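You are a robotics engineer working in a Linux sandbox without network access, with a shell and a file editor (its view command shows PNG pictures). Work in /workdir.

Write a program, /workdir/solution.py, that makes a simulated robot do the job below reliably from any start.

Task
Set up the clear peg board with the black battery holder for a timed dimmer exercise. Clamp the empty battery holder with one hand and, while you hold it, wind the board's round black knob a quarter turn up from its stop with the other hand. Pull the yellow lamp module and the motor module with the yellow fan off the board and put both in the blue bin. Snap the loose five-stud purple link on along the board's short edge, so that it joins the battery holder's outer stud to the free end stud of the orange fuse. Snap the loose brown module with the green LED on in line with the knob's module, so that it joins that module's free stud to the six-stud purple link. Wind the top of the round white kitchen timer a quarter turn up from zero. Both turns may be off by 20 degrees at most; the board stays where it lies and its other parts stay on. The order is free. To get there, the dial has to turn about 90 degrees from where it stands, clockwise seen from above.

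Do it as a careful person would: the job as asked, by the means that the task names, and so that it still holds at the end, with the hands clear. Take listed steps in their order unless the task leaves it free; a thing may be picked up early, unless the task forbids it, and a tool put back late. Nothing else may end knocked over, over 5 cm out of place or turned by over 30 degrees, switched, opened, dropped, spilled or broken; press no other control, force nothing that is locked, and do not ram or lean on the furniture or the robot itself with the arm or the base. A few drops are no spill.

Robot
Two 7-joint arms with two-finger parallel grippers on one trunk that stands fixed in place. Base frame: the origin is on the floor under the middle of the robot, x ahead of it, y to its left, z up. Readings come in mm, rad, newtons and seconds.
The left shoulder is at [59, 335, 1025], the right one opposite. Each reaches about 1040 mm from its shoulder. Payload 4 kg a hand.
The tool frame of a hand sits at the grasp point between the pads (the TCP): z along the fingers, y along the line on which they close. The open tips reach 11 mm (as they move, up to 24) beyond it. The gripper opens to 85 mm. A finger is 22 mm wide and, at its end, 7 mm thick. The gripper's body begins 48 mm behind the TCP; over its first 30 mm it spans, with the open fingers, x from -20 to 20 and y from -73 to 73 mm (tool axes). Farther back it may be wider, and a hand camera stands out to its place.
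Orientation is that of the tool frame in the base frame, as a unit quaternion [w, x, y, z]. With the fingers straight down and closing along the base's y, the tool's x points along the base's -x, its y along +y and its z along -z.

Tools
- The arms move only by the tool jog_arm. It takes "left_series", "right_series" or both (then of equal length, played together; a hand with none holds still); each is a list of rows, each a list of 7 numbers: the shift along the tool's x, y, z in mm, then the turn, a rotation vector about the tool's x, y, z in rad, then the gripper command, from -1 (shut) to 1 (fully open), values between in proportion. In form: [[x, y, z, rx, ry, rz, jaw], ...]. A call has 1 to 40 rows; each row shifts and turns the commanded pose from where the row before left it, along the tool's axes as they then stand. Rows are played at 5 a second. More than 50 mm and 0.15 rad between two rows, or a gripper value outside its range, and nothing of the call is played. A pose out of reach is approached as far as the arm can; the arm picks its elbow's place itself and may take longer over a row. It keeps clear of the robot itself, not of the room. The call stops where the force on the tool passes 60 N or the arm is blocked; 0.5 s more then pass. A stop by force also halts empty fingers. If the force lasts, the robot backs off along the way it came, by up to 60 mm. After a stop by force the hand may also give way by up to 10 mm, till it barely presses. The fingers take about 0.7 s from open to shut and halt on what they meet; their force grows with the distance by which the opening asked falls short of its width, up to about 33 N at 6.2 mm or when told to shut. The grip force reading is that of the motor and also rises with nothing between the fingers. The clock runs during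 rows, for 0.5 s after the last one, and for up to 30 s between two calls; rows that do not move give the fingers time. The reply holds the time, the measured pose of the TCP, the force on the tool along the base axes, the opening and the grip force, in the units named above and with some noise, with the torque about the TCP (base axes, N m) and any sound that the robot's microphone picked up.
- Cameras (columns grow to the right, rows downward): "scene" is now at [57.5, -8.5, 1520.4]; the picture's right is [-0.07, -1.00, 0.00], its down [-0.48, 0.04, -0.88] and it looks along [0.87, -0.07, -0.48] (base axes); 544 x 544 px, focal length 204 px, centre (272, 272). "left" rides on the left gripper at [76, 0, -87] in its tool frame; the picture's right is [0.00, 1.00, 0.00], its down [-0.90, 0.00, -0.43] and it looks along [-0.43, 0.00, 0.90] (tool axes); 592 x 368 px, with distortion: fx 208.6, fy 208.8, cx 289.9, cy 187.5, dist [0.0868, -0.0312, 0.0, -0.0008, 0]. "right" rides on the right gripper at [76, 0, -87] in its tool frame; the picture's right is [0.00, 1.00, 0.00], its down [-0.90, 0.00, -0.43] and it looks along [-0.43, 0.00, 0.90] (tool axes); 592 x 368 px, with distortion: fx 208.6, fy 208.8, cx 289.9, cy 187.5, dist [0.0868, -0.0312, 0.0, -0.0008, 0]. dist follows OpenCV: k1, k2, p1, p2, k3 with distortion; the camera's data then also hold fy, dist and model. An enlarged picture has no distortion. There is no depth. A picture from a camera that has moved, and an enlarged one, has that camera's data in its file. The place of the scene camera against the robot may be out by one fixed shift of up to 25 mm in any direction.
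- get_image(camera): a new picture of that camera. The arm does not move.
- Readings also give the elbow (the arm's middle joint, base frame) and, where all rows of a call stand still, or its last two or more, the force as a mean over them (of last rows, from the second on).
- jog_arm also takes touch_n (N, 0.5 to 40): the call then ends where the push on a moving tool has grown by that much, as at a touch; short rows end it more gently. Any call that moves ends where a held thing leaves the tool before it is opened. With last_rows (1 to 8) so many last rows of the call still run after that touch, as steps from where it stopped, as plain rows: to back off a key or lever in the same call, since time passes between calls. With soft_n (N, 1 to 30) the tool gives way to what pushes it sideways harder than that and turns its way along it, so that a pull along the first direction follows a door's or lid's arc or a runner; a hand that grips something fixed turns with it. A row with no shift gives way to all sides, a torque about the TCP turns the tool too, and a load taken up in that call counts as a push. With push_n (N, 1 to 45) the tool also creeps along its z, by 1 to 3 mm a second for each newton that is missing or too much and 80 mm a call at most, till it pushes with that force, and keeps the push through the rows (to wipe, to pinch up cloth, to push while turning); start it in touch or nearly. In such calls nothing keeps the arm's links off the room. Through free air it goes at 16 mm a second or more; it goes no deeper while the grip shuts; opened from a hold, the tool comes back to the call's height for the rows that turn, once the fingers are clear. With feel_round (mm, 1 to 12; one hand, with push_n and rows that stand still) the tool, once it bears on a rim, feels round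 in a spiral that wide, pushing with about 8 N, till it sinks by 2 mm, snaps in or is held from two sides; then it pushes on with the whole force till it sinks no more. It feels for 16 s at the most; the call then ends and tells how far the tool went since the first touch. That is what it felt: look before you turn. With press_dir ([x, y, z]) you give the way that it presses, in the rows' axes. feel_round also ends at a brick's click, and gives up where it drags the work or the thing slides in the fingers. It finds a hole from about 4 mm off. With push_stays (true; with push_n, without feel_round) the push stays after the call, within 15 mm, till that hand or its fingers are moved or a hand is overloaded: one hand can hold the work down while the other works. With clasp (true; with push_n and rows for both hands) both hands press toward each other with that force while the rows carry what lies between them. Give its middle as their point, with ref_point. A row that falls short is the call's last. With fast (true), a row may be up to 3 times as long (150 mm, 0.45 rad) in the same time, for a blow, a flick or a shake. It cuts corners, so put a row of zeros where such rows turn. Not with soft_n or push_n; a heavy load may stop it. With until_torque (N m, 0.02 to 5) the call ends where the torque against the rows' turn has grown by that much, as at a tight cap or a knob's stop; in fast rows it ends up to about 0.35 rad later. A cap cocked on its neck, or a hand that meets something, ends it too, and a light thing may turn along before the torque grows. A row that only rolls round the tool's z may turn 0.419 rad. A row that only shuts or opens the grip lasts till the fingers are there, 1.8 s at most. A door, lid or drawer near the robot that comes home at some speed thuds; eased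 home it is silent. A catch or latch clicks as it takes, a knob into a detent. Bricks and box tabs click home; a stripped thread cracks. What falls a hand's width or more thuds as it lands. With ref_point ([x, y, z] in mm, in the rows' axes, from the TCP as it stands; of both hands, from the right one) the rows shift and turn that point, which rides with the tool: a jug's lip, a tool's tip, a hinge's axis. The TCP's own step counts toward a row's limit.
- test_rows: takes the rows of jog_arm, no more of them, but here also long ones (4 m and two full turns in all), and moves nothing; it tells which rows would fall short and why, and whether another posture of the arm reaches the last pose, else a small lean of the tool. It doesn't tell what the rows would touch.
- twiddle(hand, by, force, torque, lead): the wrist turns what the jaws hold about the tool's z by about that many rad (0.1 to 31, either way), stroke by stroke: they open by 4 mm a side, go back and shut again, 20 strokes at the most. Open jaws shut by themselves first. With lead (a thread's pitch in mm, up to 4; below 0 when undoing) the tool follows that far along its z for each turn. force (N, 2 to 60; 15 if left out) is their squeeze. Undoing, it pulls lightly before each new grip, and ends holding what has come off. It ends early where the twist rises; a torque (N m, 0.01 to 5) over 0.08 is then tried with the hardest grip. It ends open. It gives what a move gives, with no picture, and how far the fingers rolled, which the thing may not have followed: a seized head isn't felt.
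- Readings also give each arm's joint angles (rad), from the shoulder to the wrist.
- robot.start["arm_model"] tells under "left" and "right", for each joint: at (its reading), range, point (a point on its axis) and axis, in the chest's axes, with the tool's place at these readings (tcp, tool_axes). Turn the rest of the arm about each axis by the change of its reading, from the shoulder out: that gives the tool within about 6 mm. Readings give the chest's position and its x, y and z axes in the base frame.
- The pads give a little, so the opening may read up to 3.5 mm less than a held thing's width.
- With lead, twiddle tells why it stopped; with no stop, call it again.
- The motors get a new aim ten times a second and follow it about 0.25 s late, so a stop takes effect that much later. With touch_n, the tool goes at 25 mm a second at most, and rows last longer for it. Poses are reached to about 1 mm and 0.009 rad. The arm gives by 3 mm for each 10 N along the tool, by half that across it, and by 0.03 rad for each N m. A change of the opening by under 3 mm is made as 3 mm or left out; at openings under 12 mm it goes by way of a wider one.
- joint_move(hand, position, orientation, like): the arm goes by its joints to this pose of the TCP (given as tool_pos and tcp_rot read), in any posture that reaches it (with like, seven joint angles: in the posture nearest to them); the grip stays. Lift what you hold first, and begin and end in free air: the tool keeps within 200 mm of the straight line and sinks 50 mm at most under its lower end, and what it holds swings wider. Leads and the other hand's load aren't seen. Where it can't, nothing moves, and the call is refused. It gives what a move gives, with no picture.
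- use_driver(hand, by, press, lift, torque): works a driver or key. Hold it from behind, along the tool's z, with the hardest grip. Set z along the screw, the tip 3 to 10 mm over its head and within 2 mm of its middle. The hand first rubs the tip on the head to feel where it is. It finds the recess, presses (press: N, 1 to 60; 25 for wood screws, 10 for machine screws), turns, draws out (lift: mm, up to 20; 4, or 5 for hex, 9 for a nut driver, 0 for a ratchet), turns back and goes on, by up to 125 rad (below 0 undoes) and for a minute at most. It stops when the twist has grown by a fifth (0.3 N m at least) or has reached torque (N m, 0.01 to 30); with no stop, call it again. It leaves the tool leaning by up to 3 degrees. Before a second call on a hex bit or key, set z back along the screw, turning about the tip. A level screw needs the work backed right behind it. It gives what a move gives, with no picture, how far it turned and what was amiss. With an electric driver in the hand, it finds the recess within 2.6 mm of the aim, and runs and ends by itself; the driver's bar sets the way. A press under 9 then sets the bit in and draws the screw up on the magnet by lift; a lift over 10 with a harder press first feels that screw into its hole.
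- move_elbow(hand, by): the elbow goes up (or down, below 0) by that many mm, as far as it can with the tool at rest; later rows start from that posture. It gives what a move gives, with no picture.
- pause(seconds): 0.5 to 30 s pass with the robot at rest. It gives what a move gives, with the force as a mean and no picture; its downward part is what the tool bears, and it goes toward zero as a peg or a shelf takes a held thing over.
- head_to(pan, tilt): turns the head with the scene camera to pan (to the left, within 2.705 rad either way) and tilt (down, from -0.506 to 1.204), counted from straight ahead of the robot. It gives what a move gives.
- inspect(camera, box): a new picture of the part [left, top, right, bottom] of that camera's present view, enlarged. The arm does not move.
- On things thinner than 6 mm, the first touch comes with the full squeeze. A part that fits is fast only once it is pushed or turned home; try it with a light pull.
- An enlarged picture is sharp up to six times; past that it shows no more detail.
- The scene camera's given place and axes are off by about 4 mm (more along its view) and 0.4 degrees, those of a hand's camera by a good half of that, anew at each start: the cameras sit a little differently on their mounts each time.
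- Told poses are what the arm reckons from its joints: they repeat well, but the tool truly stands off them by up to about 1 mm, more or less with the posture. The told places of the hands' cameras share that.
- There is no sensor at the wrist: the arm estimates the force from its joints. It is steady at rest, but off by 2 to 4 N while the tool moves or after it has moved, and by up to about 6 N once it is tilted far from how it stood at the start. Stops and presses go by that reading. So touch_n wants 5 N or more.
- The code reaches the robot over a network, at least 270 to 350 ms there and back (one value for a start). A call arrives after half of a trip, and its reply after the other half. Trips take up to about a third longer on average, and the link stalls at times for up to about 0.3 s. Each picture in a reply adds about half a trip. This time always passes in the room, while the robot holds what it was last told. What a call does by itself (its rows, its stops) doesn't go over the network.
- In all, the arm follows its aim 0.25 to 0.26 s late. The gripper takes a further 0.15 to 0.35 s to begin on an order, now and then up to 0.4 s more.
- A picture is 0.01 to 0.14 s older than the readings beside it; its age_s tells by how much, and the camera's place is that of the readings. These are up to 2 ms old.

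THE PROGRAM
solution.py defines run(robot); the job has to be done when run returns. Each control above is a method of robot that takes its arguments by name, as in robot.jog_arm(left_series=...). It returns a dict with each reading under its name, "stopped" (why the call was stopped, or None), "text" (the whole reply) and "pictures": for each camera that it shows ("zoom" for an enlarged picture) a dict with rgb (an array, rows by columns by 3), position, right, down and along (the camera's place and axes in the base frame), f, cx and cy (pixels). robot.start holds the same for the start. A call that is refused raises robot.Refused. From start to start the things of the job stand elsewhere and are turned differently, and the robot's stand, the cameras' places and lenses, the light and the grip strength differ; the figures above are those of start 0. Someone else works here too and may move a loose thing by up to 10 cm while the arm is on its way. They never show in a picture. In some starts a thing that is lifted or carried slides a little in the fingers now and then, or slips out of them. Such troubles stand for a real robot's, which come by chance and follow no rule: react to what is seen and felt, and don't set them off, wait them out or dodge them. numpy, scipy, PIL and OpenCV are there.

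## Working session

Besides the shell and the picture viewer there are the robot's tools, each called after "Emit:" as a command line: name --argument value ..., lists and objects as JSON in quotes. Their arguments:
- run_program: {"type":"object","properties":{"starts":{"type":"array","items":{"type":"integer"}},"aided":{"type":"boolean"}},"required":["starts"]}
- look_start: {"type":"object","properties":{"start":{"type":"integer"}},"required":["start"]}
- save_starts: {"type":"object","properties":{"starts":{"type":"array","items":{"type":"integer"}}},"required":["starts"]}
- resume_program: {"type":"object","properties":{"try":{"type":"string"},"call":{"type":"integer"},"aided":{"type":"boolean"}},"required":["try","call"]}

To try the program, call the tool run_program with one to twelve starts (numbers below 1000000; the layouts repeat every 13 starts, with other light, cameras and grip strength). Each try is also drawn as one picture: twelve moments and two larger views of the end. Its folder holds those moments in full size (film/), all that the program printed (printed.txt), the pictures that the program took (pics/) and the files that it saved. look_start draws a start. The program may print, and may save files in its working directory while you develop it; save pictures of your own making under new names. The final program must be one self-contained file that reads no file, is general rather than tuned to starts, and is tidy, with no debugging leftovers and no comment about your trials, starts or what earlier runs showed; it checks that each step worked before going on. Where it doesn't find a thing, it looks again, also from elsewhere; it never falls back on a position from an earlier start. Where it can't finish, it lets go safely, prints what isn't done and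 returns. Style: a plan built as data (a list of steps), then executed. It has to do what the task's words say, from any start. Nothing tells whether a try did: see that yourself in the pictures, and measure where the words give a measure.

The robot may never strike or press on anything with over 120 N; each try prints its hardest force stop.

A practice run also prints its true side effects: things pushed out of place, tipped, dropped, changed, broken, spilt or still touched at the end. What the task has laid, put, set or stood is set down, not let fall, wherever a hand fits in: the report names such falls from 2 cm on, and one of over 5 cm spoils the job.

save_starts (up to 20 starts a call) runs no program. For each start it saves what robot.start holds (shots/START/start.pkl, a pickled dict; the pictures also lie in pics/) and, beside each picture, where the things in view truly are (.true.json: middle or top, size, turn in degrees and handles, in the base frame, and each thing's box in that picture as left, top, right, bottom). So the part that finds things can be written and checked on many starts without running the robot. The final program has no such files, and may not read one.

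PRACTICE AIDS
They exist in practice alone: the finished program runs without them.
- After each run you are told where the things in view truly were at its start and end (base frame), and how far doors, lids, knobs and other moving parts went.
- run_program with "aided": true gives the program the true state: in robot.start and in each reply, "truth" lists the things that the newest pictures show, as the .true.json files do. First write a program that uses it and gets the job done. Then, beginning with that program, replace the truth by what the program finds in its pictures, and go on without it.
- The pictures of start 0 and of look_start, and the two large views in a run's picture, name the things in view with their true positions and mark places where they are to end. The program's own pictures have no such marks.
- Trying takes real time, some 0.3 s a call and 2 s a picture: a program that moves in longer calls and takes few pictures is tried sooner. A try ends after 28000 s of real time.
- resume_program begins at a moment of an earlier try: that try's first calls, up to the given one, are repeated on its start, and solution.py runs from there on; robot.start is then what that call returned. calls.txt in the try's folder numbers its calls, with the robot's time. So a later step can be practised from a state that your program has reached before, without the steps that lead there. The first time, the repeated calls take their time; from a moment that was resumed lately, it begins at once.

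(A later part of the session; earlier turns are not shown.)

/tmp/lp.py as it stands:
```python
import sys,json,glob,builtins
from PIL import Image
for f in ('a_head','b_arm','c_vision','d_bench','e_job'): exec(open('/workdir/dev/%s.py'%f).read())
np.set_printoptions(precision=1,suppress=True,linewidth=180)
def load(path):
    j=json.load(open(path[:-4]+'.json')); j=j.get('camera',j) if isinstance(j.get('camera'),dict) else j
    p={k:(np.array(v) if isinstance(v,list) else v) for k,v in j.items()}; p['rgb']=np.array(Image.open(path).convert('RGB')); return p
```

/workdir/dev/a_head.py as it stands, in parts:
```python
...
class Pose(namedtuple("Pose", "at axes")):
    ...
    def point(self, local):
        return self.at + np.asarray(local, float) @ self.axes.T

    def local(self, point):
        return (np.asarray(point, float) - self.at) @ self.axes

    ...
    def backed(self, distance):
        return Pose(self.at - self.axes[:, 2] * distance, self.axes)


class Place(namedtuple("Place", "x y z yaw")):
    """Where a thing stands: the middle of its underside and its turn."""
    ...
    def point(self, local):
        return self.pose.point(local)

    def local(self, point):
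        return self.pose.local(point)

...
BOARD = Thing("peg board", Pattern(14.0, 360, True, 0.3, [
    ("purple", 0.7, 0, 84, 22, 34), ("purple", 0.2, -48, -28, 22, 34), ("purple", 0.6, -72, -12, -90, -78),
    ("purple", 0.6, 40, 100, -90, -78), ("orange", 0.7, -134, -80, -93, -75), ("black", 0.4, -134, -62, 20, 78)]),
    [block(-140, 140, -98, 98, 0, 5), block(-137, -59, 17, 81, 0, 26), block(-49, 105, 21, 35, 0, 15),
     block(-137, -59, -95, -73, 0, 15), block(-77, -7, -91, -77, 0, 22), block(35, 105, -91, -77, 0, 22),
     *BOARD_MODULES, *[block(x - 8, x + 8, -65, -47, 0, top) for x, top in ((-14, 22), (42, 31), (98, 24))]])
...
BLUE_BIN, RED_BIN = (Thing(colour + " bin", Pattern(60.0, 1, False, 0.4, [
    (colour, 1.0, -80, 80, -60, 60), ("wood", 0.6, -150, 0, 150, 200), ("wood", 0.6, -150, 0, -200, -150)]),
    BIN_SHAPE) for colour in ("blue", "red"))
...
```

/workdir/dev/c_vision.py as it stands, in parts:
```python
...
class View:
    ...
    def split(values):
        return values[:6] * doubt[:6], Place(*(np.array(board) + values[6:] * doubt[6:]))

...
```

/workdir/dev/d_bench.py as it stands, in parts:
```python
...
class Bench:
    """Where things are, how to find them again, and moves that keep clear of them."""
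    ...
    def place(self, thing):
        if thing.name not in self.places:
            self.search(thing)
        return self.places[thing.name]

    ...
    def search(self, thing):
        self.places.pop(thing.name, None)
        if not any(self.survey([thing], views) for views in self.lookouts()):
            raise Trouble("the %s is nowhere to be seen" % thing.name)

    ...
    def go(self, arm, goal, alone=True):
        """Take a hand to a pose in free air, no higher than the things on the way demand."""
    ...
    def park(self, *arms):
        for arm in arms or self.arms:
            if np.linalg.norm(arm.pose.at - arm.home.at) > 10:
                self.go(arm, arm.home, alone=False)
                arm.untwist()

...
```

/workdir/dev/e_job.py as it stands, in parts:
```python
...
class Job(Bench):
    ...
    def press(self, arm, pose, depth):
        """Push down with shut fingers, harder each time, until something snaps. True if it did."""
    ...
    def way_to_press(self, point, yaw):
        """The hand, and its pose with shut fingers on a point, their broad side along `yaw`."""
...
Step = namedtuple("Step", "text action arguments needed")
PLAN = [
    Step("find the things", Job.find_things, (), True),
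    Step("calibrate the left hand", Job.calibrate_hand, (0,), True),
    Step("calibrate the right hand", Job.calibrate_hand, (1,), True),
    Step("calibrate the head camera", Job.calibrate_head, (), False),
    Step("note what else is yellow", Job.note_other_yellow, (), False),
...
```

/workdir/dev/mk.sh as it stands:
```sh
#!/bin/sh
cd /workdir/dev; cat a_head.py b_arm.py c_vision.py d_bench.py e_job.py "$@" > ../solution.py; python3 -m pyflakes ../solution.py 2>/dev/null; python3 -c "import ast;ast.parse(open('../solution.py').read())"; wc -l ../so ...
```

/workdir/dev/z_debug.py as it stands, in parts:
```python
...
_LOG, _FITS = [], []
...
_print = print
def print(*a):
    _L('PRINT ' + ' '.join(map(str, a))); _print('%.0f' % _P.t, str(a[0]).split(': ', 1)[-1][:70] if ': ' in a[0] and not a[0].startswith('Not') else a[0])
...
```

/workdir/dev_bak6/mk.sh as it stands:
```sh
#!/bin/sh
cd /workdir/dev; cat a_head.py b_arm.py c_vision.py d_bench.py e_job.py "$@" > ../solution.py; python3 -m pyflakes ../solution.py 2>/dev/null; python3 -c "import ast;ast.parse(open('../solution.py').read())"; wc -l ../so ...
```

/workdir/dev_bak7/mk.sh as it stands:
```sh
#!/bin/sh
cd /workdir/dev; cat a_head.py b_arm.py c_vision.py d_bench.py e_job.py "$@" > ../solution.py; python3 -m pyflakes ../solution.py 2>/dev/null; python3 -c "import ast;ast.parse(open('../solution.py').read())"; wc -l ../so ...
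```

```bash
cd /workdir/runs; sed -n '/put the fan/,/clamp the/p' 066_start3002/log.txt | cut -c1-190 | grep -v WAY_INTO | sed -n '10,20p'; echo; sed -n '/put the lamp/,/put the fan/p' 066_start3013/log.txt | cut -c1-190 | grep -v WAY_INTO| sed -n '10,17p';  grep -n "FIT_POSE" 066_start3013/log.txt | cut -c1-170 | head -8; echo; sed -n '/put the fan/,/clamp the/p' 066_start3013/log.txt | cut -c1-190 | grep -v WAY_INTO | sed -n '10,18p'
```

```text
 87 215.0   jog l n=6  p=[515.7 -79.6 962.8] F=[-0.9  0.1  0.2] w=0.0 g=25 q7=1.43 sw=0.29 6 (left hand): the held thing left the tool; the commanded p ['heard: pop']
 88 216.9   jog l n=2  p=[515.7 -79.6 962.9] F=[-0.8  0.   0. ] w=32.0 g=0 q7=1.43 sw=0.29  
 89 218.4   jog l n=3  p=[484.9 -79.7 977.8] F=[ 1.   0.1 -1. ] w=32.0 g=0 q7=1.40 sw=0.29  
 89 218.4 PRINT put the fan module in the blue bin: the fan module slipped out of the fingers
 90 225.3   jog l n=30  p=[ 324.9  395.6 1165.3] F=[ 0.  -0.1  0.7] w=32.0 g=0 q7=0.67 sw=0.05  
 91 227.4   jog l n=5  p=[ 299.9  469.  1180.6] F=[ 0.9 -1.3 -0.6] w=32.0 g=0 q7=0.50 sw=0.06  
 99 236.4   jog r n=16  p=[ 617.9 -131.7 1065.6] F=[0.7 1.1 0. ] w=85.3 g=0 q7=-1.28 sw=0.24  
101 241.3   jog r n=17  p=[ 548.5 -105.9 1071.2] F=[2.2 2.1 1.4] w=85.3 g=0 q7=-0.15 sw=0.24  
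103 246.2   jog r n=17  p=[ 571.3  -33.6 1065.2] F=[ 0.5 -0.2  0.9] w=85.3 g=0 q7=1.10 sw=0.49  
104 246.2 FIT_POSE (4, 0.86, array([586.2, -87.1, 899.4,  -4.5]), array([557.3, -79.6, 913.1]), 1, 92, None)
105 260.2   jog r n=19  p=[ 303.  -472.2 1178.6] F=[0.9 0.8 1.1] w=85.3 g=0 q7=0.55 sw=0.02  

 58 135.1   jog l n=3  p=[502.8 143.2 987. ] F=[-1.1 -1.2 -1.1] w=22.4 g=30 q7=1.66 sw=0.32  
 58 135.1 SPOIL blue bin [797.  186.  899.4 355.2] -> [872.6 202.3 899.4 337.7]
 59 138.0   jog l n=4  p=[621.2 139.2 985.6] F=[-0.1 -1.9 -1. ] w=22.4 g=28 q7=1.65 sw=0.40  
 60 140.8   jog l n=26  p=[ 673.   137.6 1054.2] F=[-2.5 -0.2  0. ] w=0.0 g=24 q7=1.10 sw=0.30 8 (left hand): the held thing left the tool; the commanded p 
 60 140.8 PRINT put the lamp module in the blue bin: the lamp module slipped out of the fingers
 61 145.1   jog l n=17  p=[ 298.9  469.1 1179. ] F=[-1.2 -1.2 -0.4] w=0.0 g=24 q7=0.52 sw=0.04  
 69 153.8   jog l n=16  p=[ 658.7  203.1 1066.1] F=[-1.8  0.  -1.1] w=85.1 g=0 q7=-1.27 sw=0.10  
 71 158.6   jog l n=17  p=[ 616.9  162.5 1070.6] F=[-1.7 -0.9  0.2] w=85.1 g=0 q7=-0.04 sw=0.10  
57: 74 163.3 FIT_POSE (4, 0.3, array([656.5, 149.6, 899.1,  97.5]), array([648.5, 137.8, 915.7]), 100, -110, None)
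62: 92 191.8 FIT_POSE (4, 0.3, array([652. , 151.1, 899.1,  97.5]), array([648.7, 137.9, 915.8]), 100, -112, None)
67:110 222.0 FIT_POSE (4, 0.25, array([661. , 146.6, 899.1,  97.5]), array([649. , 138. , 915.7]), 101, -104, None)
74:121 250.7 FIT_POSE (4, 0.27, array([653.5, 148.1, 899.1,  94.5]), array([648.7, 137.8, 915.9]), 101, -104, None)
81:132 278.1 FIT_POSE (4, 0.28, array([653.5, 148.1, 899.1,  61.5]), array([648.9, 137.8, 915.8]), 101, -109, None)
87:142 304.7 FIT_POSE (4, -0.07, array([736. , 266.6, 899.1,   6. ]), array([778.5, 233.3, 928.3]), 142, -82, None)
93:152 331.0 FIT_POSE (4, 0.14, array([646. , 146.6, 899.1,  97.5]), array([648.2, 138.4, 926.1]), 125, -61, None)
100:163 361.1 FIT_POSE (4, 0.16, array([655. , 149.6, 899.1,  96. ]), array([647.5, 133.6, 919.6]), 130, -85, None)

755 1769.9   jog l n=6  p=[384.7 151.  962.2] F=[ 1.8 -1.2 -1.6] w=22.4 g=29 q7=0.83 sw=0.14  ['heard: pop']
756 1771.3   jog l n=3  p=[376.9 132.2 983.2] F=[-0.6 -0.7 -1.8] w=22.4 g=29 q7=0.82 sw=0.15  
756 1771.3 SPOIL blue bin [795.6 185.3 899.4 355.9] -> [771.5 273.3 899.4 341.7]
757 1774.8   jog l n=7  p=[527.5 164.8 983.6] F=[ 1.3 -1.8 -0.4] w=0.0 g=21 q7=1.11 sw=0.16 6 (left hand): the held thing left the tool; the commanded p 
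757 1774.8 PRINT put the fan module in the blue bin: the fan module slipped out of the fingers
758 1780.3   jog l n=23  p=[ 299.4  469.3 1180. ] F=[ 0.3 -2.1 -1.3] w=0.0 g=22 q7=0.49 sw=0.08  
766 1788.0   jog l n=13  p=[ 532.8  209.9 1065.6] F=[-0.5 -0.1  0.9] w=84.8 g=0 q7=-1.03 sw=-0.07  
768 1792.8   jog l n=17  p=[ 465.6  178.  1070.9] F=[-0.7 -1.3 -0.7] w=84.8 g=0 q7=0.00 sw=0.03  
770 1797.5   jog l n=17  p=[ 495.1  109.2 1064.9] F=[ 1.  -1.9 -0.9] w=84.8 g=0 q7=0.98 sw=0.22  
```

View /workdir/runs/066_start3013/film.png

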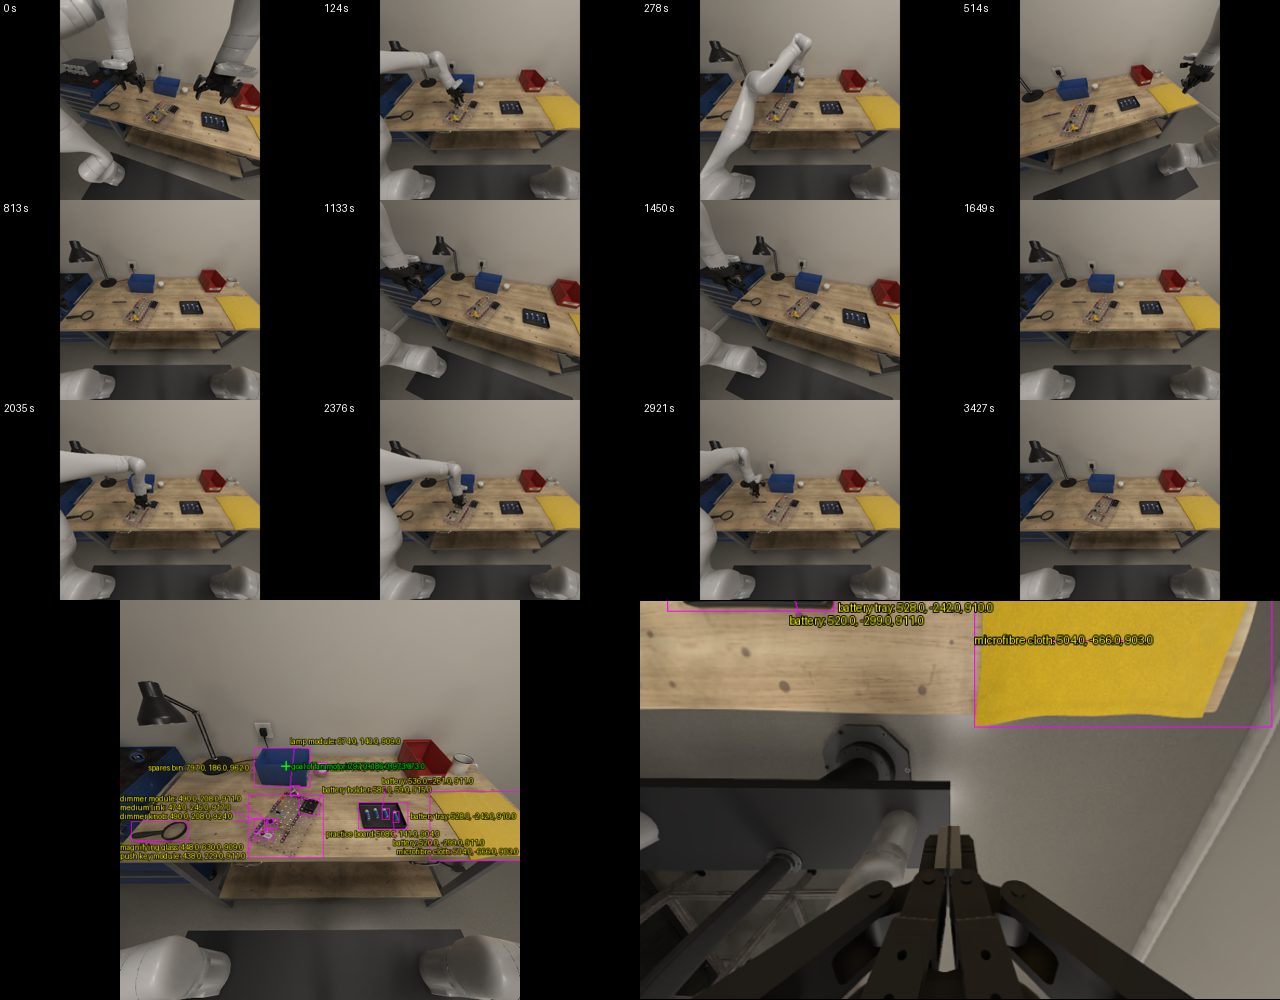

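```bash
cd /workdir/runs; python3 - <<'E'
import pickle,numpy as np,cv2
F=pickle.load(open('/workdir/runs/066_start3013/fits.pkl','rb'))
ims=[cv2.resize(v[0]['rgb'],(480,int(480*v[0]['rgb'].shape[0]/v[0]['rgb'].shape[1]))) for v in F[0]['views']]
ims=[np.pad(i,((0,480-len(i)),(0,0),(0,0))) for i in ims]
cv2.imwrite('/tmp/a.png',np.hstack(ims)[...,::-1])
pickle.dump(F[:3],open('/tmp/f3013.pkl','wb'))
E
sed -n '/clamp the/,/snap on the five/p' 066_start3013/log.txt | cut -c1-175 | sed -n '1,52p'
```

```text
795 1874.2 == clamp the holder and wind the knob 
795 1874.2 SPOIL peg board [488.9 150.2 899.4 158.7] -> [438.4  64.4 899.4 161.9]
796 1884.7   jog r n=21  p=[ 512.5  -25.  1031.4] F=[-0.4 -2.1 -0.5] w=66.9 g=0 q7=-2.26 sw=0.15  
797 1884.7 MEASURE r peg board ok [489.6 150.  899.1 158.9] truth None
798 1888.0   jog r n=5  p=[ 559.    57.7 1031.8] F=[ 0.4 -1.8 -1.8] w=66.9 g=0 q7=-2.46 sw=0.15  
799 1888.0 MEASURE r peg board ok [489.9 151.1 899.1 158.8] truth None
800 1891.3   jog r n=4  p=[ 549.8   34.5 1000.2] F=[-0.8 -1.3 -1.8] w=66.9 g=0 q7=-2.40 sw=0.16  
801 1892.5   jog r n=2  p=[553.1  44.2 981.7] F=[ 0.  -2.8 -1. ] w=66.9 g=0 q7=-2.40 sw=0.16  
802 1895.5   jog r n=11 {'touch_n': 8.0} p=[560.8  63.1 935.6] F=[-0.9 -1.6 -0.7] w=66.9 g=0 q7=-2.42 sw=0.17  
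803 1899.9   jog l n=13  p=[ 470.1  218.3 1024.1] F=[-1.3  0.8  0.7] w=28.2 g=0 q7=-1.44 sw=0.04  
804 1903.3   jog l n=13 {'touch_n': 8.0} p=[471.4 217.5 962.2] F=[-1.2 -1.8  0.2] w=28.2 g=0 q7=-1.46 sw=0.05  
805 1904.9   jog r n=2  p=[560.8  62.9 936.1] F=[-0.6 -2.  -1.2] w=59.5 g=0 q7=-2.42 sw=0.17  
806 1906.6   jog r n=2  p=[560.8  63.  936.4] F=[-0.6 -2.2 -1.1] w=59.5 g=17 q7=-2.42 sw=0.17  
807 1907.8   jog l n=2  p=[471.6 217.5 962.5] F=[-1.2 -1.8  0.2] w=28.2 g=0 q7=-1.46 sw=0.06  
808 1907.8 SIGHT_KNOB (([469.95, 217.65, 930.4], -1), None)
809 1910.4   jog l n=2  p=[471.6 217.5 962.5] F=[-1.1 -1.8  0.2] w=0.0 g=22 q7=-1.46 sw=0.06  
810 1911.4   jog l n=1  p=[471.  216.3 958.8] F=[-1.  -1.6  1.2] w=0.0 g=23 q7=-1.46 sw=0.05  
811 1913.8   jog l n=8 {'touch_n': 5.0} p=[471.  216.9 955.6] F=[-0.7 -2.2  1.1] w=0.0 g=19 q7=-1.46 sw=0.06 8 (left hand): the force on the tool changed by as much as w 
812 1916.1   jog l n=7 {'push_n': 3.0} p=[471.1 216.8 955.5] F=[-0.6 -2.1  2.9] w=0.0 g=19 q7=-1.46 sw=0.05  
813 1919.7   jog l n=14 {'push_n': 3.0} p=[470.6 216.4 955.3] F=[-2.8 -0.2  2.6] w=0.0 g=20 q7=0.12 sw=0.22  ['heard: pop']
814 1921.3   jog l n=4  p=[471.1 216.4 964.3] F=[-0.1  0.3 -1.3] w=0.0 g=22 q7=0.12 sw=0.21  
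815 1923.1   jog l n=2  p=[471.  216.5 964.1] F=[-0.1  0.3 -1.3] w=28.2 g=0 q7=0.12 sw=0.21  
816 1923.1 SIGHT_KNOB (([469.8, 218.4, 930.4], 89), None)
817 1925.1   jog r n=2  p=[560.8  62.9 936.4] F=[-0.5 -2.  -1.3] w=66.9 g=0 q7=-2.42 sw=0.17  
818 1928.7   jog l n=14  p=[ 469.8  219.  1024. ] F=[ 0.  -2.9 -0.1] w=28.2 g=0 q7=-1.44 sw=0.05  
819 1932.2   jog l n=13  p=[ 299.6  469.4 1181.7] F=[-1.  -1.3 -1.7] w=28.2 g=0 q7=0.45 sw=0.12  
820 1934.7   joi l n=0  p=[ 300.1  469.9 1179.5] F=[-0.3 -1.5  0. ] w=28.2 g=0 q7=0.52 sw=0.03  
821 1936.5   jog r n=5  p=[553.7  43.8 981.5] F=[ 0.3 -2.1 -2.3] w=66.9 g=0 q7=-2.41 sw=0.16  
821 1936.5 == see that the board's own parts are fast {'pop': 1}
822 1941.8   jog r n=18  p=[ 570.9   89.8 1005.6] F=[ 0.4 -1.6 -1.1] w=0.0 g=24 q7=-1.12 sw=0.40  
823 1941.8 MEASURE r peg board ok [489.9 151.1 899.1 158.7] truth None
824 1944.4   jog r n=2  p=[571.2  88.6 984.5] F=[ 1.5 -0.2 -1.4] w=0.0 g=23 q7=-1.14 sw=0.36  
825 1945.5   jog r n=2  p=[571.3  88.9 984.7] F=[ 1.5 -0.2 -1.6] w=0.0 g=23 q7=-1.14 sw=0.36  
826 1948.3   jog r n=10 {'touch_n': 8.0} p=[571.7  88.9 938.4] F=[ 1.6  0.2 -1.4] w=0.0 g=24 q7=-1.18 sw=0.38  
827 1950.7   jog r n=10 {'touch_n': 5.0} p=[571.9  89.5 935.8] F=[ 2.1 -0.8  0.1] w=0.0 g=19 q7=-1.18 sw=0.37 7 (right hand): the force on the tool changed by as much as  
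828 1952.8   jog r n=7 {'push_n': 14} p=[571.8  89.5 935.7] F=[-0.4 -3.3 14.1] w=0.0 g=19 q7=-1.18 sw=0.37  
829 1955.0   jog r n=7 {'push_n': 18} p=[571.9  89.5 935.6] F=[-1.1 -4.1 17.7] w=0.0 g=19 q7=-1.18 sw=0.37  
830 1957.2   jog r n=7 {'push_n': 24} p=[572.   89.6 935.6] F=[-2.6 -5.4 23.9] w=0.0 g=19 q7=-1.18 sw=0.37  
831 1959.4   jog r n=7 {'push_n': 30} p=[572.1  89.7 935.6] F=[-3.6 -5.6 30. ] w=0.0 g=19 q7=-1.18 sw=0.37  
832 1961.3   jog r n=5  p=[570.9  89.9 959.5] F=[ 1.1 -0.1 -0.2] w=0.0 g=24 q7=-1.15 sw=0.37  
833 1966.9   jog r n=23  p=[ 300.8 -470.1 1182.7] F=[ 1.8  0.  -2.5] w=0.0 g=23 q7=0.53 sw=0.03  
834 1970.8   jog l n=13  p=[ 470.9  218.7 1024.7] F=[-1.2 -0.9  0.5] w=0.0 g=23 q7=0.00 sw=0.15  
835 1970.8 MEASURE l peg board ok [488.  149.5 899.4 158.1] truth None
836 1973.0   jog l n=2  p=[ 469.9  216.8 1003.9] F=[-0.4 -1.4  0.1] w=0.0 g=23 q7=0.02 sw=0.15  
837 1974.2   jog l n=2  p=[ 469.9  216.9 1004. ] F=[-0.5 -1.3  0.1] w=0.0 g=23 q7=0.02 sw=0.15  
838 1977.0   jog l n=10 {'touch_n': 8.0} p=[470.  216.7 957.6] F=[-1.2 -0.9 -0.4] w=0.0 g=23 q7=0.00 sw=0.15  
839 1979.3   jog l n=10 {'touch_n': 5.0} p=[470.2 216.6 955.4] F=[-1.1 -1.7 -0.6] w=0.0 g=19 q7=-0.00 sw=0.16 7 (left hand): the force on the tool changed by as much as w 
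840 1981.5   jog l n=7 {'push_n': 14} p=[470.3 216.4 954.9] F=[-3.3 -1.8 14.2] w=0.0 g=19 q7=-0.00 sw=0.15  ['heard: pop, pop']
841 1983.7   jog l n=7 {'push_n': 18} p=[470.5 216.3 954.7] F=[-5.5 -0.2 18.1] w=0.0 g=19 q7=-0.01 sw=0.15  
842 1985.9   jog l n=7 {'push_n': 24} p=[470.3 216.4 954.6] F=[-5.  -1.1 23.7] w=0.0 g=19 q7=-0.01 sw=0.16  
843 1988.1   jog l n=7 {'push_n': 30} p=[470.4 216.4 954.6] F=[-6.4 -0.5 29.5] w=0.0 g=20 q7=-0.01 sw=0.16  
844 1989.9   jog l n=5  p=[469.5 217.4 988.1] F=[-0.4 -0.8 -0.5] w=0.0 g=24 q7=0.01 sw=0.15  ['heard: snap']
```

View /tmp/a.png

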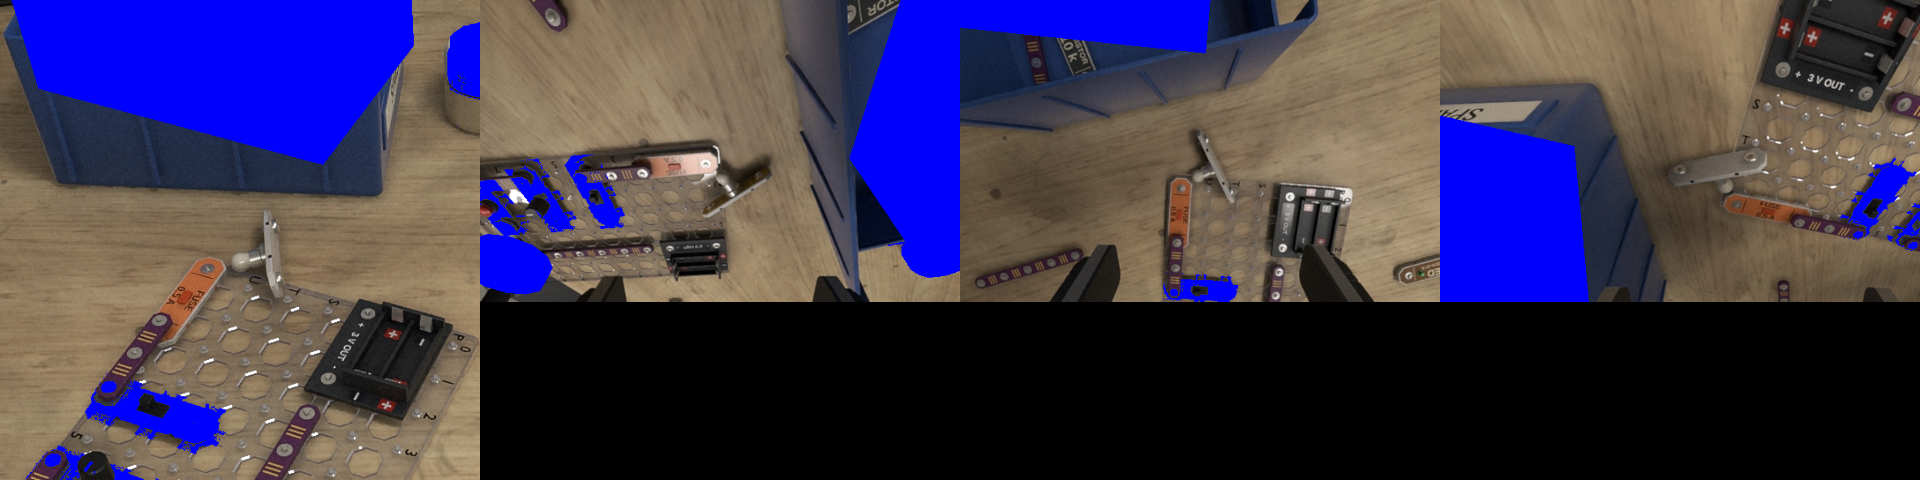

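```bash
cd /workdir/runs; grep -h FIT_POSE 0[56]*_start*/log.txt | python3 -c "
import sys,re
print(sorted((float(m.group(2)),int(m.group(1))) for m in (re.search(r'FIT_POSE \((\d), ([-\d.]+)',l) for l in sys.stdin) if m and float(m.group(2))<0.62))"; grep -l "FIT_POSE (4, 0\.[0-3]" 0[56]*_start*/log.txt; sed -n '/own parts are fast/,$p' 066_start3013/log.txt | grep -E "heard|==|push_n': 14" | cut -c1-150 | sed 's/w=0.0.*sw=[-0-9.]*//' | head -60
```

```text
[(-0.18, 4), (-0.1, 4), (-0.09, 4), (-0.08, 4), (-0.07, 4), (-0.07, 4), (-0.07, 4), (-0.07, 4), (-0.07, 4), (-0.07, 4), (-0.06, 4), (-0.03, 4), (0.13, 4), (0.14, 4), (0.14, 4), (0.15, 4), (0.16, 4), (0.21, 4), (0.22, 4), (0.22, 4), (0.25, 4), (0.25, 4), (0.25, 4), (0.26, 4), (0.26, 4), (0.27, 4), (0.27, 4), (0.27, 4), (0.27, 4), (0.27, 4), (0.27, 4), (0.27, 4), (0.27, 4), (0.27, 4), (0.27, 4), (0.27, 4), (0.27, 4), (0.27, 4), (0.28, 4), (0.28, 4), (0.28, 4), (0.28, 4), (0.28, 4), (0.28, 4), (0.28, 4), (0.28, 4), (0.28, 4), (0.28, 4), (0.28, 4), (0.29, 4), (0.29, 4), (0.29, 4), (0.29, 4), (0.29, 4), (0.29, 4), (0.29, 4), (0.29, 4), (0.29, 4), (0.29, 4), (0.29, 4), (0.3, 4), (0.3, 4), (0.3, 4), (0.3, 4), (0.3, 4), (0.3, 4), (0.3, 4), (0.3, 4), (0.3, 4), (0.3, 4), (0.3, 4), (0.3, 4), (0.31, 4), (0.31, 4), (0.31, 4), (0.31, 4), (0.31, 4), (0.31, 4), (0.31, 4), (0.31, 4), (0.31, 4), (0.31, 4), (0.31, 4), (0.31, 4), (0.31, 4), (0.31, 4), (0.31, 4), (0.31, 4), (0.31, 4), (0.31, 4), (0.31, 4), (0.31, 4), (0.31, 4), (0.31, 4), (0.31, 4), (0.31, 4), (0.31, 4), (0.31, 4), (0.31, 4), (0.31, 4), (0.31, 4), (0.31, 4), (0.31, 4), (0.31, 4), (0.31, 4), (0.31, 4), (0.31, 4), (0.31, 4), (0.32, 4), (0.32, 4), (0.32, 4), (0.32, 4), (0.32, 4), (0.32, 4), (0.32, 4), (0.32, 4), (0.32, 4), (0.32, 4), (0.32, 4), (0.32, 4), (0.32, 4), (0.32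, 4), (0.32, 4), (0.32, 4), (0.32, 4), (0.32, 4), (0.32, 4), (0.32, 4), (0.32, 4), (0.32, 4), (0.32, 4), (0.32, 4), (0.32, 4), (0.32, 4), (0.32, 4), (0.32, 4), (0.32, 4), (0.32, 4), (0.32, 4), (0.33, 4), (0.39, 4), (0.39, 4), (0.39, 4), (0.39, 4), (0.39, 4), (0.4, 4), (0.4, 4), (0.4, 4), (0.4, 4), (0.4, 4), (0.4, 4), (0.4, 4), (0.4, 4), (0.4, 4), (0.4, 4), (0.46, 4), (0.46, 4), (0.46, 4), (0.46, 4), (0.46, 4), (0.55, 4), (0.55, 4), (0.55, 4), (0.55, 4), (0.55, 4), (0.55, 4), (0.55, 4), (0.55, 4), (0.6, 1), (0.6, 1), (0.6, 1), (0.6, 1), (0.6, 1), (0.6, 4)]
055_start6/log.txt
060_start2010/log.txt
062_start2016/log.txt
066_start3013/log.txt
821 1936.5 == see that the board's own parts are fast {'pop': 1}
828 1952.8   jog r n=7 {'push_n': 14} p=[571.8  89.5 935.7] F=[-0.4 -3.3 14.1]   
840 1981.5   jog l n=7 {'push_n': 14} p=[470.3 216.4 954.9] F=[-3.3 -1.8 14.2]   ['heard: pop, pop']
844 1989.9   jog l n=5  p=[469.5 217.4 988.1] F=[-0.4 -0.8 -0.5]   ['heard: snap']
851 2002.6   jog l n=7 {'push_n': 14} p=[455.3 254.2 945.1] F=[-4.   0.8 13.6]   
853 2007.0   jog l n=7 {'push_n': 24} p=[455.6 254.1 944.8] F=[-5.5  1.7 23.7]   ['heard: snap']
861 2021.3   jog l n=7 {'push_n': 14} p=[481.8 242.4 944.9] F=[-4.7  1.  15.3]   
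872 2043.4   jog l n=7 {'push_n': 14} p=[466.2 128.4 938. ] F=[-3.6  0.5 13.5]   
883 2064.9   jog l n=7 {'push_n': 14} p=[513.  169.5 937.8] F=[-5.3  1.2 13.8]   
894 2087.7   jog l n=7 {'push_n': 14} p=[409.2 210.8 937.8] F=[-4.5  1.6 14. ]   
898 2096.1 PRINT see that the board's own parts are fast: a part was heard to come loose and does not snap back
906 2115.1   jog l n=7 {'push_n': 14} p=[571.4  86.1 936.7] F=[-3.6  1.4 14.3]   
917 2137.8   jog l n=7 {'push_n': 14} p=[472.9 215.9 954.8] F=[-1.8 -0.3 13. ]   ['heard: pop, pop']
921 2146.2   jog l n=5  p=[472.5 216.4 988.4] F=[-2.  -1.3 -1.5]   ['heard: snap']
928 2158.9   jog l n=7 {'push_n': 14} p=[457.  252.2 945.2] F=[-5.   0.2 13.7]   
930 2163.3   jog l n=7 {'push_n': 24} p=[457.4 252.  945.1] F=[-7.3  0.8 23.5]   ['heard: snap']
938 2177.6   jog l n=7 {'push_n': 14} p=[484.3 240.9 945. ] F=[-4.3  0.4 15.6]   
949 2199.9   jog l n=7 {'push_n': 14} p=[468.5 126.8 937.8] F=[-4.2  1.4 13.9]   
960 2221.7   jog l n=7 {'push_n': 14} p=[515.9 168.9 937.8] F=[-4.1  0.9 14.1]   
971 2244.5   jog l n=7 {'push_n': 14} p=[411.7 209.6 937.9] F=[-5.6 -0.3 14. ]   
975 2252.9 PRINT see that the board's own parts are fast: a part was heard to come loose and does not snap back
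983 2271.8   jog l n=7 {'push_n': 14} p=[574.2  84.6 936.7] F=[-3.2  2.  13.4]   
994 2294.3   jog l n=7 {'push_n': 14} p=[475.8 214.1 954.9] F=[-5.2 -1.5 14.3]   ['heard: pop, pop']
998 2302.7   jog l n=5  p=[475.2 215.6 987.4] F=[-1.4 -0.2 -1.1]   ['heard: snap']
1005 2315.3   jog l n=7 {'push_n': 14} p=[459.8 251.  945.1] F=[-4.3  0.6 14.4]   
1007 2319.8   jog l n=7 {'push_n': 24} p=[460.2 250.9 945. ] F=[-7.2  1.3 24.5]   ['heard: snap']
1015 2334.1   jog l n=7 {'push_n': 14} p=[487.4 241.  945. ] F=[-2.9 -0.2 14.9]   
1026 2356.4   jog l n=7 {'push_n': 14} p=[471.2 125.5 937.9] F=[-4.8  1.8 14. ]   
1037 2377.8   jog l n=7 {'push_n': 14} p=[518.7 166.7 937.9] F=[-3.9  1.1 13.4]   
1048 2400.4   jog l n=7 {'push_n': 14} p=[415.6 208.3 937.8] F=[-4.8  0.5 15.3]   
1052 2408.8 PRINT see that the board's own parts are fast: a part was heard to come loose and does not snap back
1060 2427.5   jog l n=7 {'push_n': 14} p=[576.3  84.2 936.5] F=[-5.7  1.8 14.5]   
1070 2447.9   jog l n=10 {'touch_n': 5.0} p=[478.5 212.5 955.2] F=[-1.2 -1.4  0.8]  8 (left hand): the force on the tool cha
1071 2450.1   jog l n=7 {'push_n': 14} p=[478.9 212.3 954.7] F=[-3.7  0.  13.8]   ['heard: pop, pop']
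1082 2471.4   jog l n=7 {'push_n': 14} p=[463.4 248.8 944.9] F=[-4.9  1.  14.3]   
1083 2473.6   jog l n=7 {'push_n': 18} p=[463.6 248.6 944.9] F=[-5.8  1.4 17.4]   ['heard: snap']
1091 2488.3   jog l n=7 {'push_n': 14} p=[490.1 238.7 944.9] F=[-3.7 -0.5 13.7]   
1093 2492.7   jog l n=7 {'push_n': 24} p=[490.2 238.6 944.7] F=[-5.5  0.5 25.8]   ['heard: snap']
1101 2508.3   jog l n=7 {'push_n': 14} p=[474.8 123.5 938. ] F=[-3.3  0.8 15.4]   
1112 2529.7   jog l n=7 {'push_n': 14} p=[521.2 164.7 937.8] F=[-4.8  0.3 13.8]   
1123 2552.4   jog l n=7 {'push_n': 14} p=[418.4 207.8 937.8] F=[-3.4 -0.2 14.6]   
1127 2560.9 PRINT see that the board's own parts are fast: a part was heard to come loose and does not snap back
1135 2580.2   jog l n=7 {'push_n': 14} p=[579.2  81.  936.5] F=[-5.4  1.  14.5]   
1146 2602.9   jog l n=7 {'push_n': 14} p=[480.6 212.4 955. ] F=[-5.6  1.2 15. ]   
1157 2623.4   jog l n=7 {'push_n': 14} p=[465.7 248.2 945.4] F=[-3.1 -0.7 13.3]   
1168 2644.6   jog l n=7 {'push_n': 14} p=[491.5 237.4 944.8] F=[-4.9  1.2 13.9]   
1179 2667.1   jog l n=7 {'push_n': 14} p=[475.7 122.4 938. ] F=[-5.   1.5 13.3]   
1190 2688.5   jog l n=7 {'push_n': 14} p=[522.6 163.1 937.6] F=[-3.4  1.2 13.8]   
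1201 2711.1   jog l n=7 {'push_n': 14} p=[419.9 205.3 937.8] F=[-3.4  0.3 14.5]   
1205 2719.5 PRINT see that the board's own parts are fast: a part was heard to come loose and does not snap back
1213 2738.8   jog l n=7 {'push_n': 14} p=[581.3  80.2 936.5] F=[-5.   2.6 13.8]   
1224 2761.4   jog l n=7 {'push_n': 14} p=[481.6 210.5 954.9] F=[-3.6  1.7 13.9]   ['heard: pop, pop']
1228 2769.8   jog l n=5  p=[480.  211.3 988.6] F=[-1.5 -0.8 -1.6]   ['heard: snap']
1235 2782.5   jog l n=7 {'push_n': 14} p=[467.5 247.5 945. ] F=[-5.3  1.3 13.6]   
1237 2786.9   jog l n=7 {'push_n': 24} p=[467.7 247.5 944.8] F=[-7.   2.  24.9]   ['heard: snap']
1245 2801.4   jog l n=7 {'push_n': 14} p=[492.2 236.8 944.9] F=[-3.8 -0.8 13.2]   
1256 2824.2   jog l n=7 {'push_n': 14} p=[476.8 122.1 937.9] F=[-5.9  2.7 14.9]   
1267 2845.4   jog l n=7 {'push_n': 14} p=[523.5 162.5 937.8] F=[-5.9  1.2 14. ]   
1278 2867.9   jog l n=7 {'push_n': 14} p=[421.  205.3 937.7] F=[-4.5  0.5 14. ]   
1282 2876.2 PRINT see that the board's own parts are fast: a part was heard to come loose and does not snap back
```

```bash
cd /workdir/runs; cat > /tmp/pops.py <<'E'
import re,glob,sys
import numpy as np
exec(open('/tmp/lp.py').read())
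for f in sorted(sum((glob.glob('/workdir/runs/%s_start*/log.txt'%p) for p in sys.argv[1:]),[])):
    out=[];step='';b=None;last=None
    for l in open(f):
        if '==' in l: step=l.split('== ')[1][:9]
        m=re.search(r'peg board ok \[(.*?)\]',l)
        if m: b=Place(*map(float,m.group(1).split()))
        if step.startswith(('clamp','see that')) and ' jog ' in l:
            p=np.array([float(x) for x in re.search(r'p=\[(.*?)\]',l).group(1).split()]); loc=b.local(p) if b else p
            k=re.search(r"(push_n|touch_n)': ([\d.]+)",l); n=re.search(r'n=(\d+)',l).group(1); w=float(re.search(r' w=([\d.]+)',l).group(1))
            if k and k.group(1)=='push_n' and k.group(2)=='14': out.append('|%d,%d'%tuple(np.round(loc[:2]/14)*14))
            if 'heard' in l:
                s=l[l.index('heard')+7:].replace('pop','P').replace('snap','S'); s=re.sub('[^PS]','',s)
                out.append(' %s(%s)'%(s,'clamp' if w>55 else (k.group(1)[0]+k.group(2).replace('.0','')[:4] if k else 'move')))
    if out: print(f.split('/')[-2][2:].replace('_start',':'),''.join(out)[:200])
E
python3 /tmp/pops.py '05[0-9]' '06[0-9]'
```

```text
0:43  P(move)|-98,28 S(p18)
1:49  P(p3)|-98,28|42,-56|70,-84 S(p24)
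2:101  P(p3)|-98,28 S(p18)
2:20011  P(p4.56)|-98,28|42,-56|70,-84 S(p24)
2:3571  P(p3)|-98,28 S(p14)
2:500321  P(p3)|-98,28|42,-56|70,-84 S(p24)
5:3571 |-98,28|42,-56|70,-84|42,-84|14,28|-14,-28|98,-28|-98,28|42,-56|70,-84|42,-84|14,28|-14,-28|98,-28|-98,28|42,-56|70,-84|42,-84|14,28|-14,-28|98,-28|-98,28|42,-56|70,-84|42,-84|14,28|-14,-28|98,-28|-98
9:2003  P(p3)|-98,28|42,-56|70,-84 S(p24)
9:2004  P(p3)|-98,28|42,-56|70,-84 S(p24)
9:3571  P(p3)|-98,28 S(p18)
4:3005  P(p3)|-98,28|42,-56|70,-84 S(p24)
4:3006  P(p4.40)|-98,28 S(p18)
4:3010  P(p3)|-98,28|42,-56|70,-84 S(p24)
4:3013  P(p3) P(move)|-98,28 S(p14)|42,-56|70,-84 S(p24)
4:3014  P(p3)|-98,28|42,-56|70,-84 S(p24)
6:3005  P(p3.51)|-98,28|42,-56|70,-84 S(p18)
6:3010  PPP(p3)|-98,28 S(p18) S(t5)|42,-56|70,-84 S(p24)
6:3012  P(p3)|-98,28|42,-56|70,-84 S(p24)
6:3013  P(p3)|-98,28|42,-56 PP(p14) S(move)|70,-84 S(p24)|42,-84|14,28|-14,-28|98,-28|-98,28|42,-56 PP(p14) S(move)|70,-84 S(p24)|42,-84|14,28|-14,-28|98,-28|-98,28|42,-56 PP(p14) S(move)|70,-84 S(p24)|42,-8
```

```bash
cd /workdir/dev; cat > y_exp.py <<'E'


def _exp(self):
    self.places[BOARD.name] = Place(489.9, 151.1, 899.1, 158.7); self.seated = []
    self.places[BLUE_BIN.name] = Place(797, 186, 899.1, -4)
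    for arm in self.arms: arm.level = 899.2; arm.opening = arm.width
    self.park()
    for spot in _SPOTS:
        b = self.place(BOARD)
        arm, pose = self.way_to_press(b.point(spot), b.yaw)
        arm.opening = 0.0; self.go(arm, pose.backed(50))
        n = len(_LOG); r = self.press(arm, pose, 6.0)
        _print(spot, arm.name, r, [l[l.index('{'):l.index('}')] + l[l.index('heard'):] if '{' in l else l[l.index('heard'):] for l in _LOG[n:] if 'heard' in l])
_SPOTS = [(42, -28, 15), (42, -84, 22.2), (70, -84, 22.2), (98, -84, 22.2), (-42, -84, 22.2), (-98, -84, 12), (-126, 28, 12), (-70, 28, 12), (-126, 70, 12), (42, -56, 31)]
PLAN[:] = [Step('exp', _exp, (), False)]
ATTEMPTS = 1
_init = Bench.__init__
def _i(self, robot):
    robot.start.setdefault('pictures', {}); _init(self, robot)
Bench.__init__ = _i
E
./mk.sh z_debug.py y_exp.py
```

```text
1878 ../solution.py
```

Emit:
resume_program --try "066_start3013" --call 821

```text
start 3013: the program ran to its end; ended at 2261 s after 152 calls; force stops 0; side effects: lamp was dropped, not set down; lamp module was let fall 12 cm into its place; picture: runs/067_start3013/film.png
truly, at the start (base frame, mm): battery holder middle [564.0, 70.0, 915.0], turned 159.0 degrees; dimmer knob middle [471.0, 218.0, 924.0], turned to 0.0 degrees (shut 0.0, open 270.0); lamp module middle [503.0, 146.0, 928.0], turned 159.0 degrees; spares bin middle [797.0, 186.0, 962.0], turned -4.0 degrees; fan motor middle [399.0, 187.0, 929.0], turned 159.0 degrees; practice board middle [490.0, 151.0, 904.0], turned 159.0 degrees; dial middle [815.0, 4.0, 948.0], turned to 0.0 degrees (shut 0.0, open 355.0); fan middle [399.0, 187.0, 950.0], turned to -0.0 degrees (shut 0.0, open 360.0); fan key middle [419.0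, 239.0, 920.0], slid to -0.0 (shut 0.0, open 3.0); medium link middle [455.0, 255.0, 917.0], turned 159.0 degrees; push key module middle [419.0, 239.0, 911.0], turned 159.0 degrees; dimmer module middle [471.0, 218.0, 911.0], turned 159.0 degrees; six-stud link middle [454.0, 135.0, 910.0], turned 159.0 degrees; green led module middle [470.0, -57.0, 906.0], turned 0.0 degrees; lamp switch module middle [523.0, 198.0, 910.0], turned 159.0 degrees; medium link middle [560.0, 214.0, 917.0], turned 159.0 degrees
truly, at the end (base frame, mm): battery holder middle [569.0, 67.0, 915.0], turned 159.0 degrees; dimmer knob middle [476.0, 215.0, 924.0], turned to 87.9 degrees (shut 0.0, open 270.0); lamp module middle [654.0, 151.0, 912.0], turned -104.0 degrees; spares bin middle [797.0, 186.0, 962.0], turned -4.0 degrees; fan motor middle [801.0, 173.0, 932.0], turned -129.0 degrees; practice board middle [495.0, 148.0, 904.0], turned 159.0 degrees; dial middle [815.0, 4.0, 948.0], turned to 0.0 degrees (shut 0.0, open 355.0); green led module middle [470.0, -57.0, 906.0], turned 0.0 degrees; six-stud link middle [459.0, 132.0, 910.0], turned 159.0 degrees; fuse module middle [617.0, 190.0, 910.0], turned 159.0 degrees; lamp switch module middle [529.0, 195.0, 910.0], turned 159.0 degrees; medium link middle [565.0, 211.0, 917.0], turned 159.0 degrees; dimmer module middle [476.0, 215.0, 911.0], turned 159.0 degrees; battery middle [526.0, -185.0, 911.0], turned 0.0 degrees; kitchen timer middle [815.0, 4.0, 917.0], turned 115.0 degrees; medium link middle [461.0, 252.0, 917.0], turned 159.0 degrees
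truly, parts that move: dimmer knob turns from 0 (shut) to 270 (open) degrees: 0 at the start, 0 to 87.9 on the way, 87.9 at the end; dial turns from 0 (shut) to 355 (open) degrees: 0 at the start, 0 to 0 on the way, 0 at the end; fan turns from 0 (shut) to 360 (open) degrees: -0 at the start, -380 to -0 on the way, -380 at the end; fan key slides from 0 (shut) to 3 (open) mm: -0 at the start, -0 to -0 on the way, -0 at the end; left side bench drawer slides from 0 (shut) to 415 (open) mm: 0 at the start, 0 to 0 on the way, 0 at the end
(42, -28, 15) left False []
(42, -84, 22.2) left True ["{'push_n': 18heard: snap']"]
(70, -84, 22.2) left False []
(98, -84, 22.2) left False []
(-42, -84, 22.2) left False []
(-98, -84, 12) left False []
(-126, 28, 12) left False []
(-70, 28, 12) left False []
2097 the left hand met something on its way in
(42, -28, 15) left False []
(42, -84, 22.2) left False []
(70, -84, 22.2) left False []
(98, -84, 22.2) left False []
(-42, -84, 22.2) left False []
(-98, -84, 12) left False []
(-126, 28, 12) left False []
(-70, 28, 12) left False []
2261 the left hand met something on its way in
2261 Not done: exp
sounds S@1976
```

```bash
cd /workdir/runs; grep -A5 "SPOIL blue" 066_start3002/log.txt | cut -c1-150 | grep -v WAY_INTO;  grep -B12 -A3 "no hand can" 066_start3008/log.txt | cut -c1-150; grep -B3 -A10 "fell short" 066_start3008/log.txt | cut -c1-130; for r in 055_start6 060_start2010 062_start2016; do grep -h FIT_POSE $r/log.txt | cut -c1-200 | awk 'NR<=2'; done
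```

```text
 61 145.7 SPOIL blue bin [907.  151.5 899.5 320.8] -> [850.4  98.3 899.5 331. ]
 62 149.1   jog r n=4  p=[594.3  13.1 978.7] F=[1.4 3.5 2.2] w=22.4 g=31 q7=1.71 sw=0.30  
 63 155.0   jog r n=25  p=[ 782.   -23.3 1120.5] F=[-0.2  4.5  1.3] w=22.4 g=32 q7=0.81 sw=0.61  
 64 155.0 MEASURE r blue bin ok [909.4 156.8 899.4 321. ] truth None
--
110 275.3 SPOIL blue bin [907.9 151.8 899.5 320.5] -> [981.9 212.3 899.5 310.6]
111 280.9   jog l n=12  p=[771.   72.3 981.7] F=[ 0.   0.4 -0.9] w=22.1 g=32 q7=-1.63 sw=0.52  
112 284.2   jog l n=8  p=[ 878.1  125.6 1072.9] F=[ 0.8  1.1 -0.2] w=22.1 g=32 q7=-0.98 sw=0.71  
113 284.2 MEASURE l blue bin ok [928.9 193.8 899.5 327.1] truth None
128 325.6   jog l n=7 {'push_n': 3.672} p=[536.5 174.2 955. ] F=[ 0.1 -1.2  4.6] w=0.0 g=33 q7=-0.51 sw=0.21  
129 327.5   jog l n=5 {'push_n': 3.672} p=[536.7 173.7 955.2] F=[-2.1 -1.9  4.3] w=0.0 g=33 q7=0.04 sw=0.30  
130 329.2   jog l n=4  p=[536.6 174.5 963.9] F=[-1.8 -1.7 -1. ] w=0.0 g=34 q7=0.04 sw=0.30  
131 331.1   jog l n=2  p=[536.7 174.4 964. ] F=[-1.6 -1.7 -0.9] w=28.0 g=0 q7=0.04 sw=0.30  
132 331.1 SIGHT_KNOB (([536.84, 173.77, 930.2], 96), None)
133 333.9   jog r n=2  p=[397.9  59.4 936.3] F=[-0.4  0.3  0.1] w=67.6 g=0 q7=1.44 sw=0.40  
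134 337.6   jog l n=14  p=[ 535.2  171.8 1022. ] F=[-1.1 -1.7 -0.7] w=28.0 g=0 q7=-1.50 sw=0.05  
135 341.7   jog l n=15  p=[ 299.6  469.5 1180.7] F=[ 0.5 -0.5 -0.4] w=28.0 g=0 q7=0.50 sw=0.06  
136 343.6   jog r n=5  p=[384.6  61.7 984.1] F=[ 0.7 -0.1  0.5] w=67.6 g=0 q7=1.49 sw=0.40  
136 343.6 == see that the board's own parts are fast 
136 343.6 == snap on the five-stud link 
136 343.6 SPOIL five-stud link [638.  228.  899.2   0. ] -> [692.9 228.2 899.2   1.9]
136 343.6 PRINT snap on the five-stud link: no hand can get at the peg board
137 350.9   jog r n=29  p=[ 299.6 -469.8 1180.6] F=[0.3 0.3 0.4] w=67.6 g=0 q7=0.52 sw=0.04  
145 360.1   jog l n=15  p=[ 513.1  290.9 1066. ] F=[-0.3 -0.5  1.5] w=85.2 g=0 q7=-1.03 sw=-0.03  
147 365.0   jog l n=17  p=[ 596.7  235.1 1070.4] F=[-0.4 -2.2  0.7] w=85.2 g=0 q7=-0.04 sw=0.07  
 87 222.9 MEASURE l blue bin ok [820.8 169.9 899.2  70. ] truth None
 87 222.9 WAY_INTO_BIN ('left', 13.9, array([883.5, 170.1, 982.3]))
 88 228.7   jog l n=17  p=[ 809.7  147.1 1118.6] F=[-1.9 -1.9  0.9] w=22.4 g=43 q7=-0.37 sw=1.39  ['left hand out of reach, approa
 88 228.7 PRINT put the fan module in the blue bin: the left arm fell short
 89 233.6   jog l n=20  p=[ 298.8  469.8 1181.1] F=[0.8 0.2 0.1] w=22.4 g=43 q7=-0.25 sw=1.04  
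 90 239.2   joi l n=0  p=[ 300.1  470.3 1179.9] F=[-1.4 -2.2  1.4] w=22.4 g=42 q7=0.53 sw=0.03  
 90 239.2 WAY_INTO_BIN ('left', 13.9, array([883.5, 170.1, 982.3]))
 91 244.5   jog l n=12  p=[ 588.7  283.3 1180.7] F=[-1.3 -1.1  0. ] w=22.4 g=43 q7=-0.13 sw=0.18  
 92 247.4   jog l n=10  p=[ 806.1  144.  1119.9] F=[ 1.7 -0.3  1.8] w=22.4 g=43 q7=-0.68 sw=0.03  
 93 247.4 MEASURE l blue bin ok [820.8 170.4 899.2  70.2] truth None
 94 254.8   jog l n=29 {'touch_n': 8.0} p=[875.8 167.5 997.9] F=[-1.  -0.5  0.7] w=22.4 g=42 q7=-0.68 sw=0.03  
 95 257.4   jog l n=8 {'touch_n': 5.0} p=[884.3 169.7 981.5] F=[-0.6  0.1  4.5] w=22.4 g=43 q7=-0.68 sw=0.05  
 96 259.1   jog l n=2  p=[884.5 169.5 978.2] F=[-0.4 -1.1 -1.2] w=31.2 g=0 q7=-0.68 sw=0.04  
 97 262.8   jog l n=14  p=[ 806.3  142.9 1119. ] F=[ 1.8 -0.2 -0.9] w=31.2 g=0 q7=-0.70 sw=0.07  
 74 180.2 FIT_POSE (4, 0.27, array([710. , -90. , 899.6,  -3. ]), array([663.4, -75.6, 929.9]), 28, 57, ([919.0, 25.0, 920.0], 45.0, 0))
100 215.9 FIT_POSE (4, 0.28, array([713. , -88.5, 899.6,  -3. ]), array([663.4, -75.6, 930. ]), 28, 57, ([919.0, 25.0, 920.0], 45.0, 0))
 81 191.0 FIT_POSE (4, 0.32, array([ 661. , -133.2,  900.3,   -3. ]), array([645.4, -80.5, 966. ]), 151, -53, ([670.0, -112.0, 909.0], -11.0, 104))
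 99 222.0 FIT_POSE (4, 0.31, array([ 665.5, -133.2,  900.3,   -3. ]), array([645.5, -80.5, 966.1]), 151, -53, ([670.0, -112.0, 909.0], -11.0, 104))
130 287.2 FIT_POSE (4, 1.34, array([648.1, 310.1, 899.4,   0. ]), array([652.9, 312.6, 898.8]), 3, 0, ([652.0, 312.0, 905.0], 0.0, 0))
155 332.7 FIT_POSE (4, 1.47, array([640.9, 290.9, 899.4,  28.5]), array([640.7, 289.7, 904.8]), 6, 22, ([640.0, 291.0, 911.0], 21.0, 12))
```

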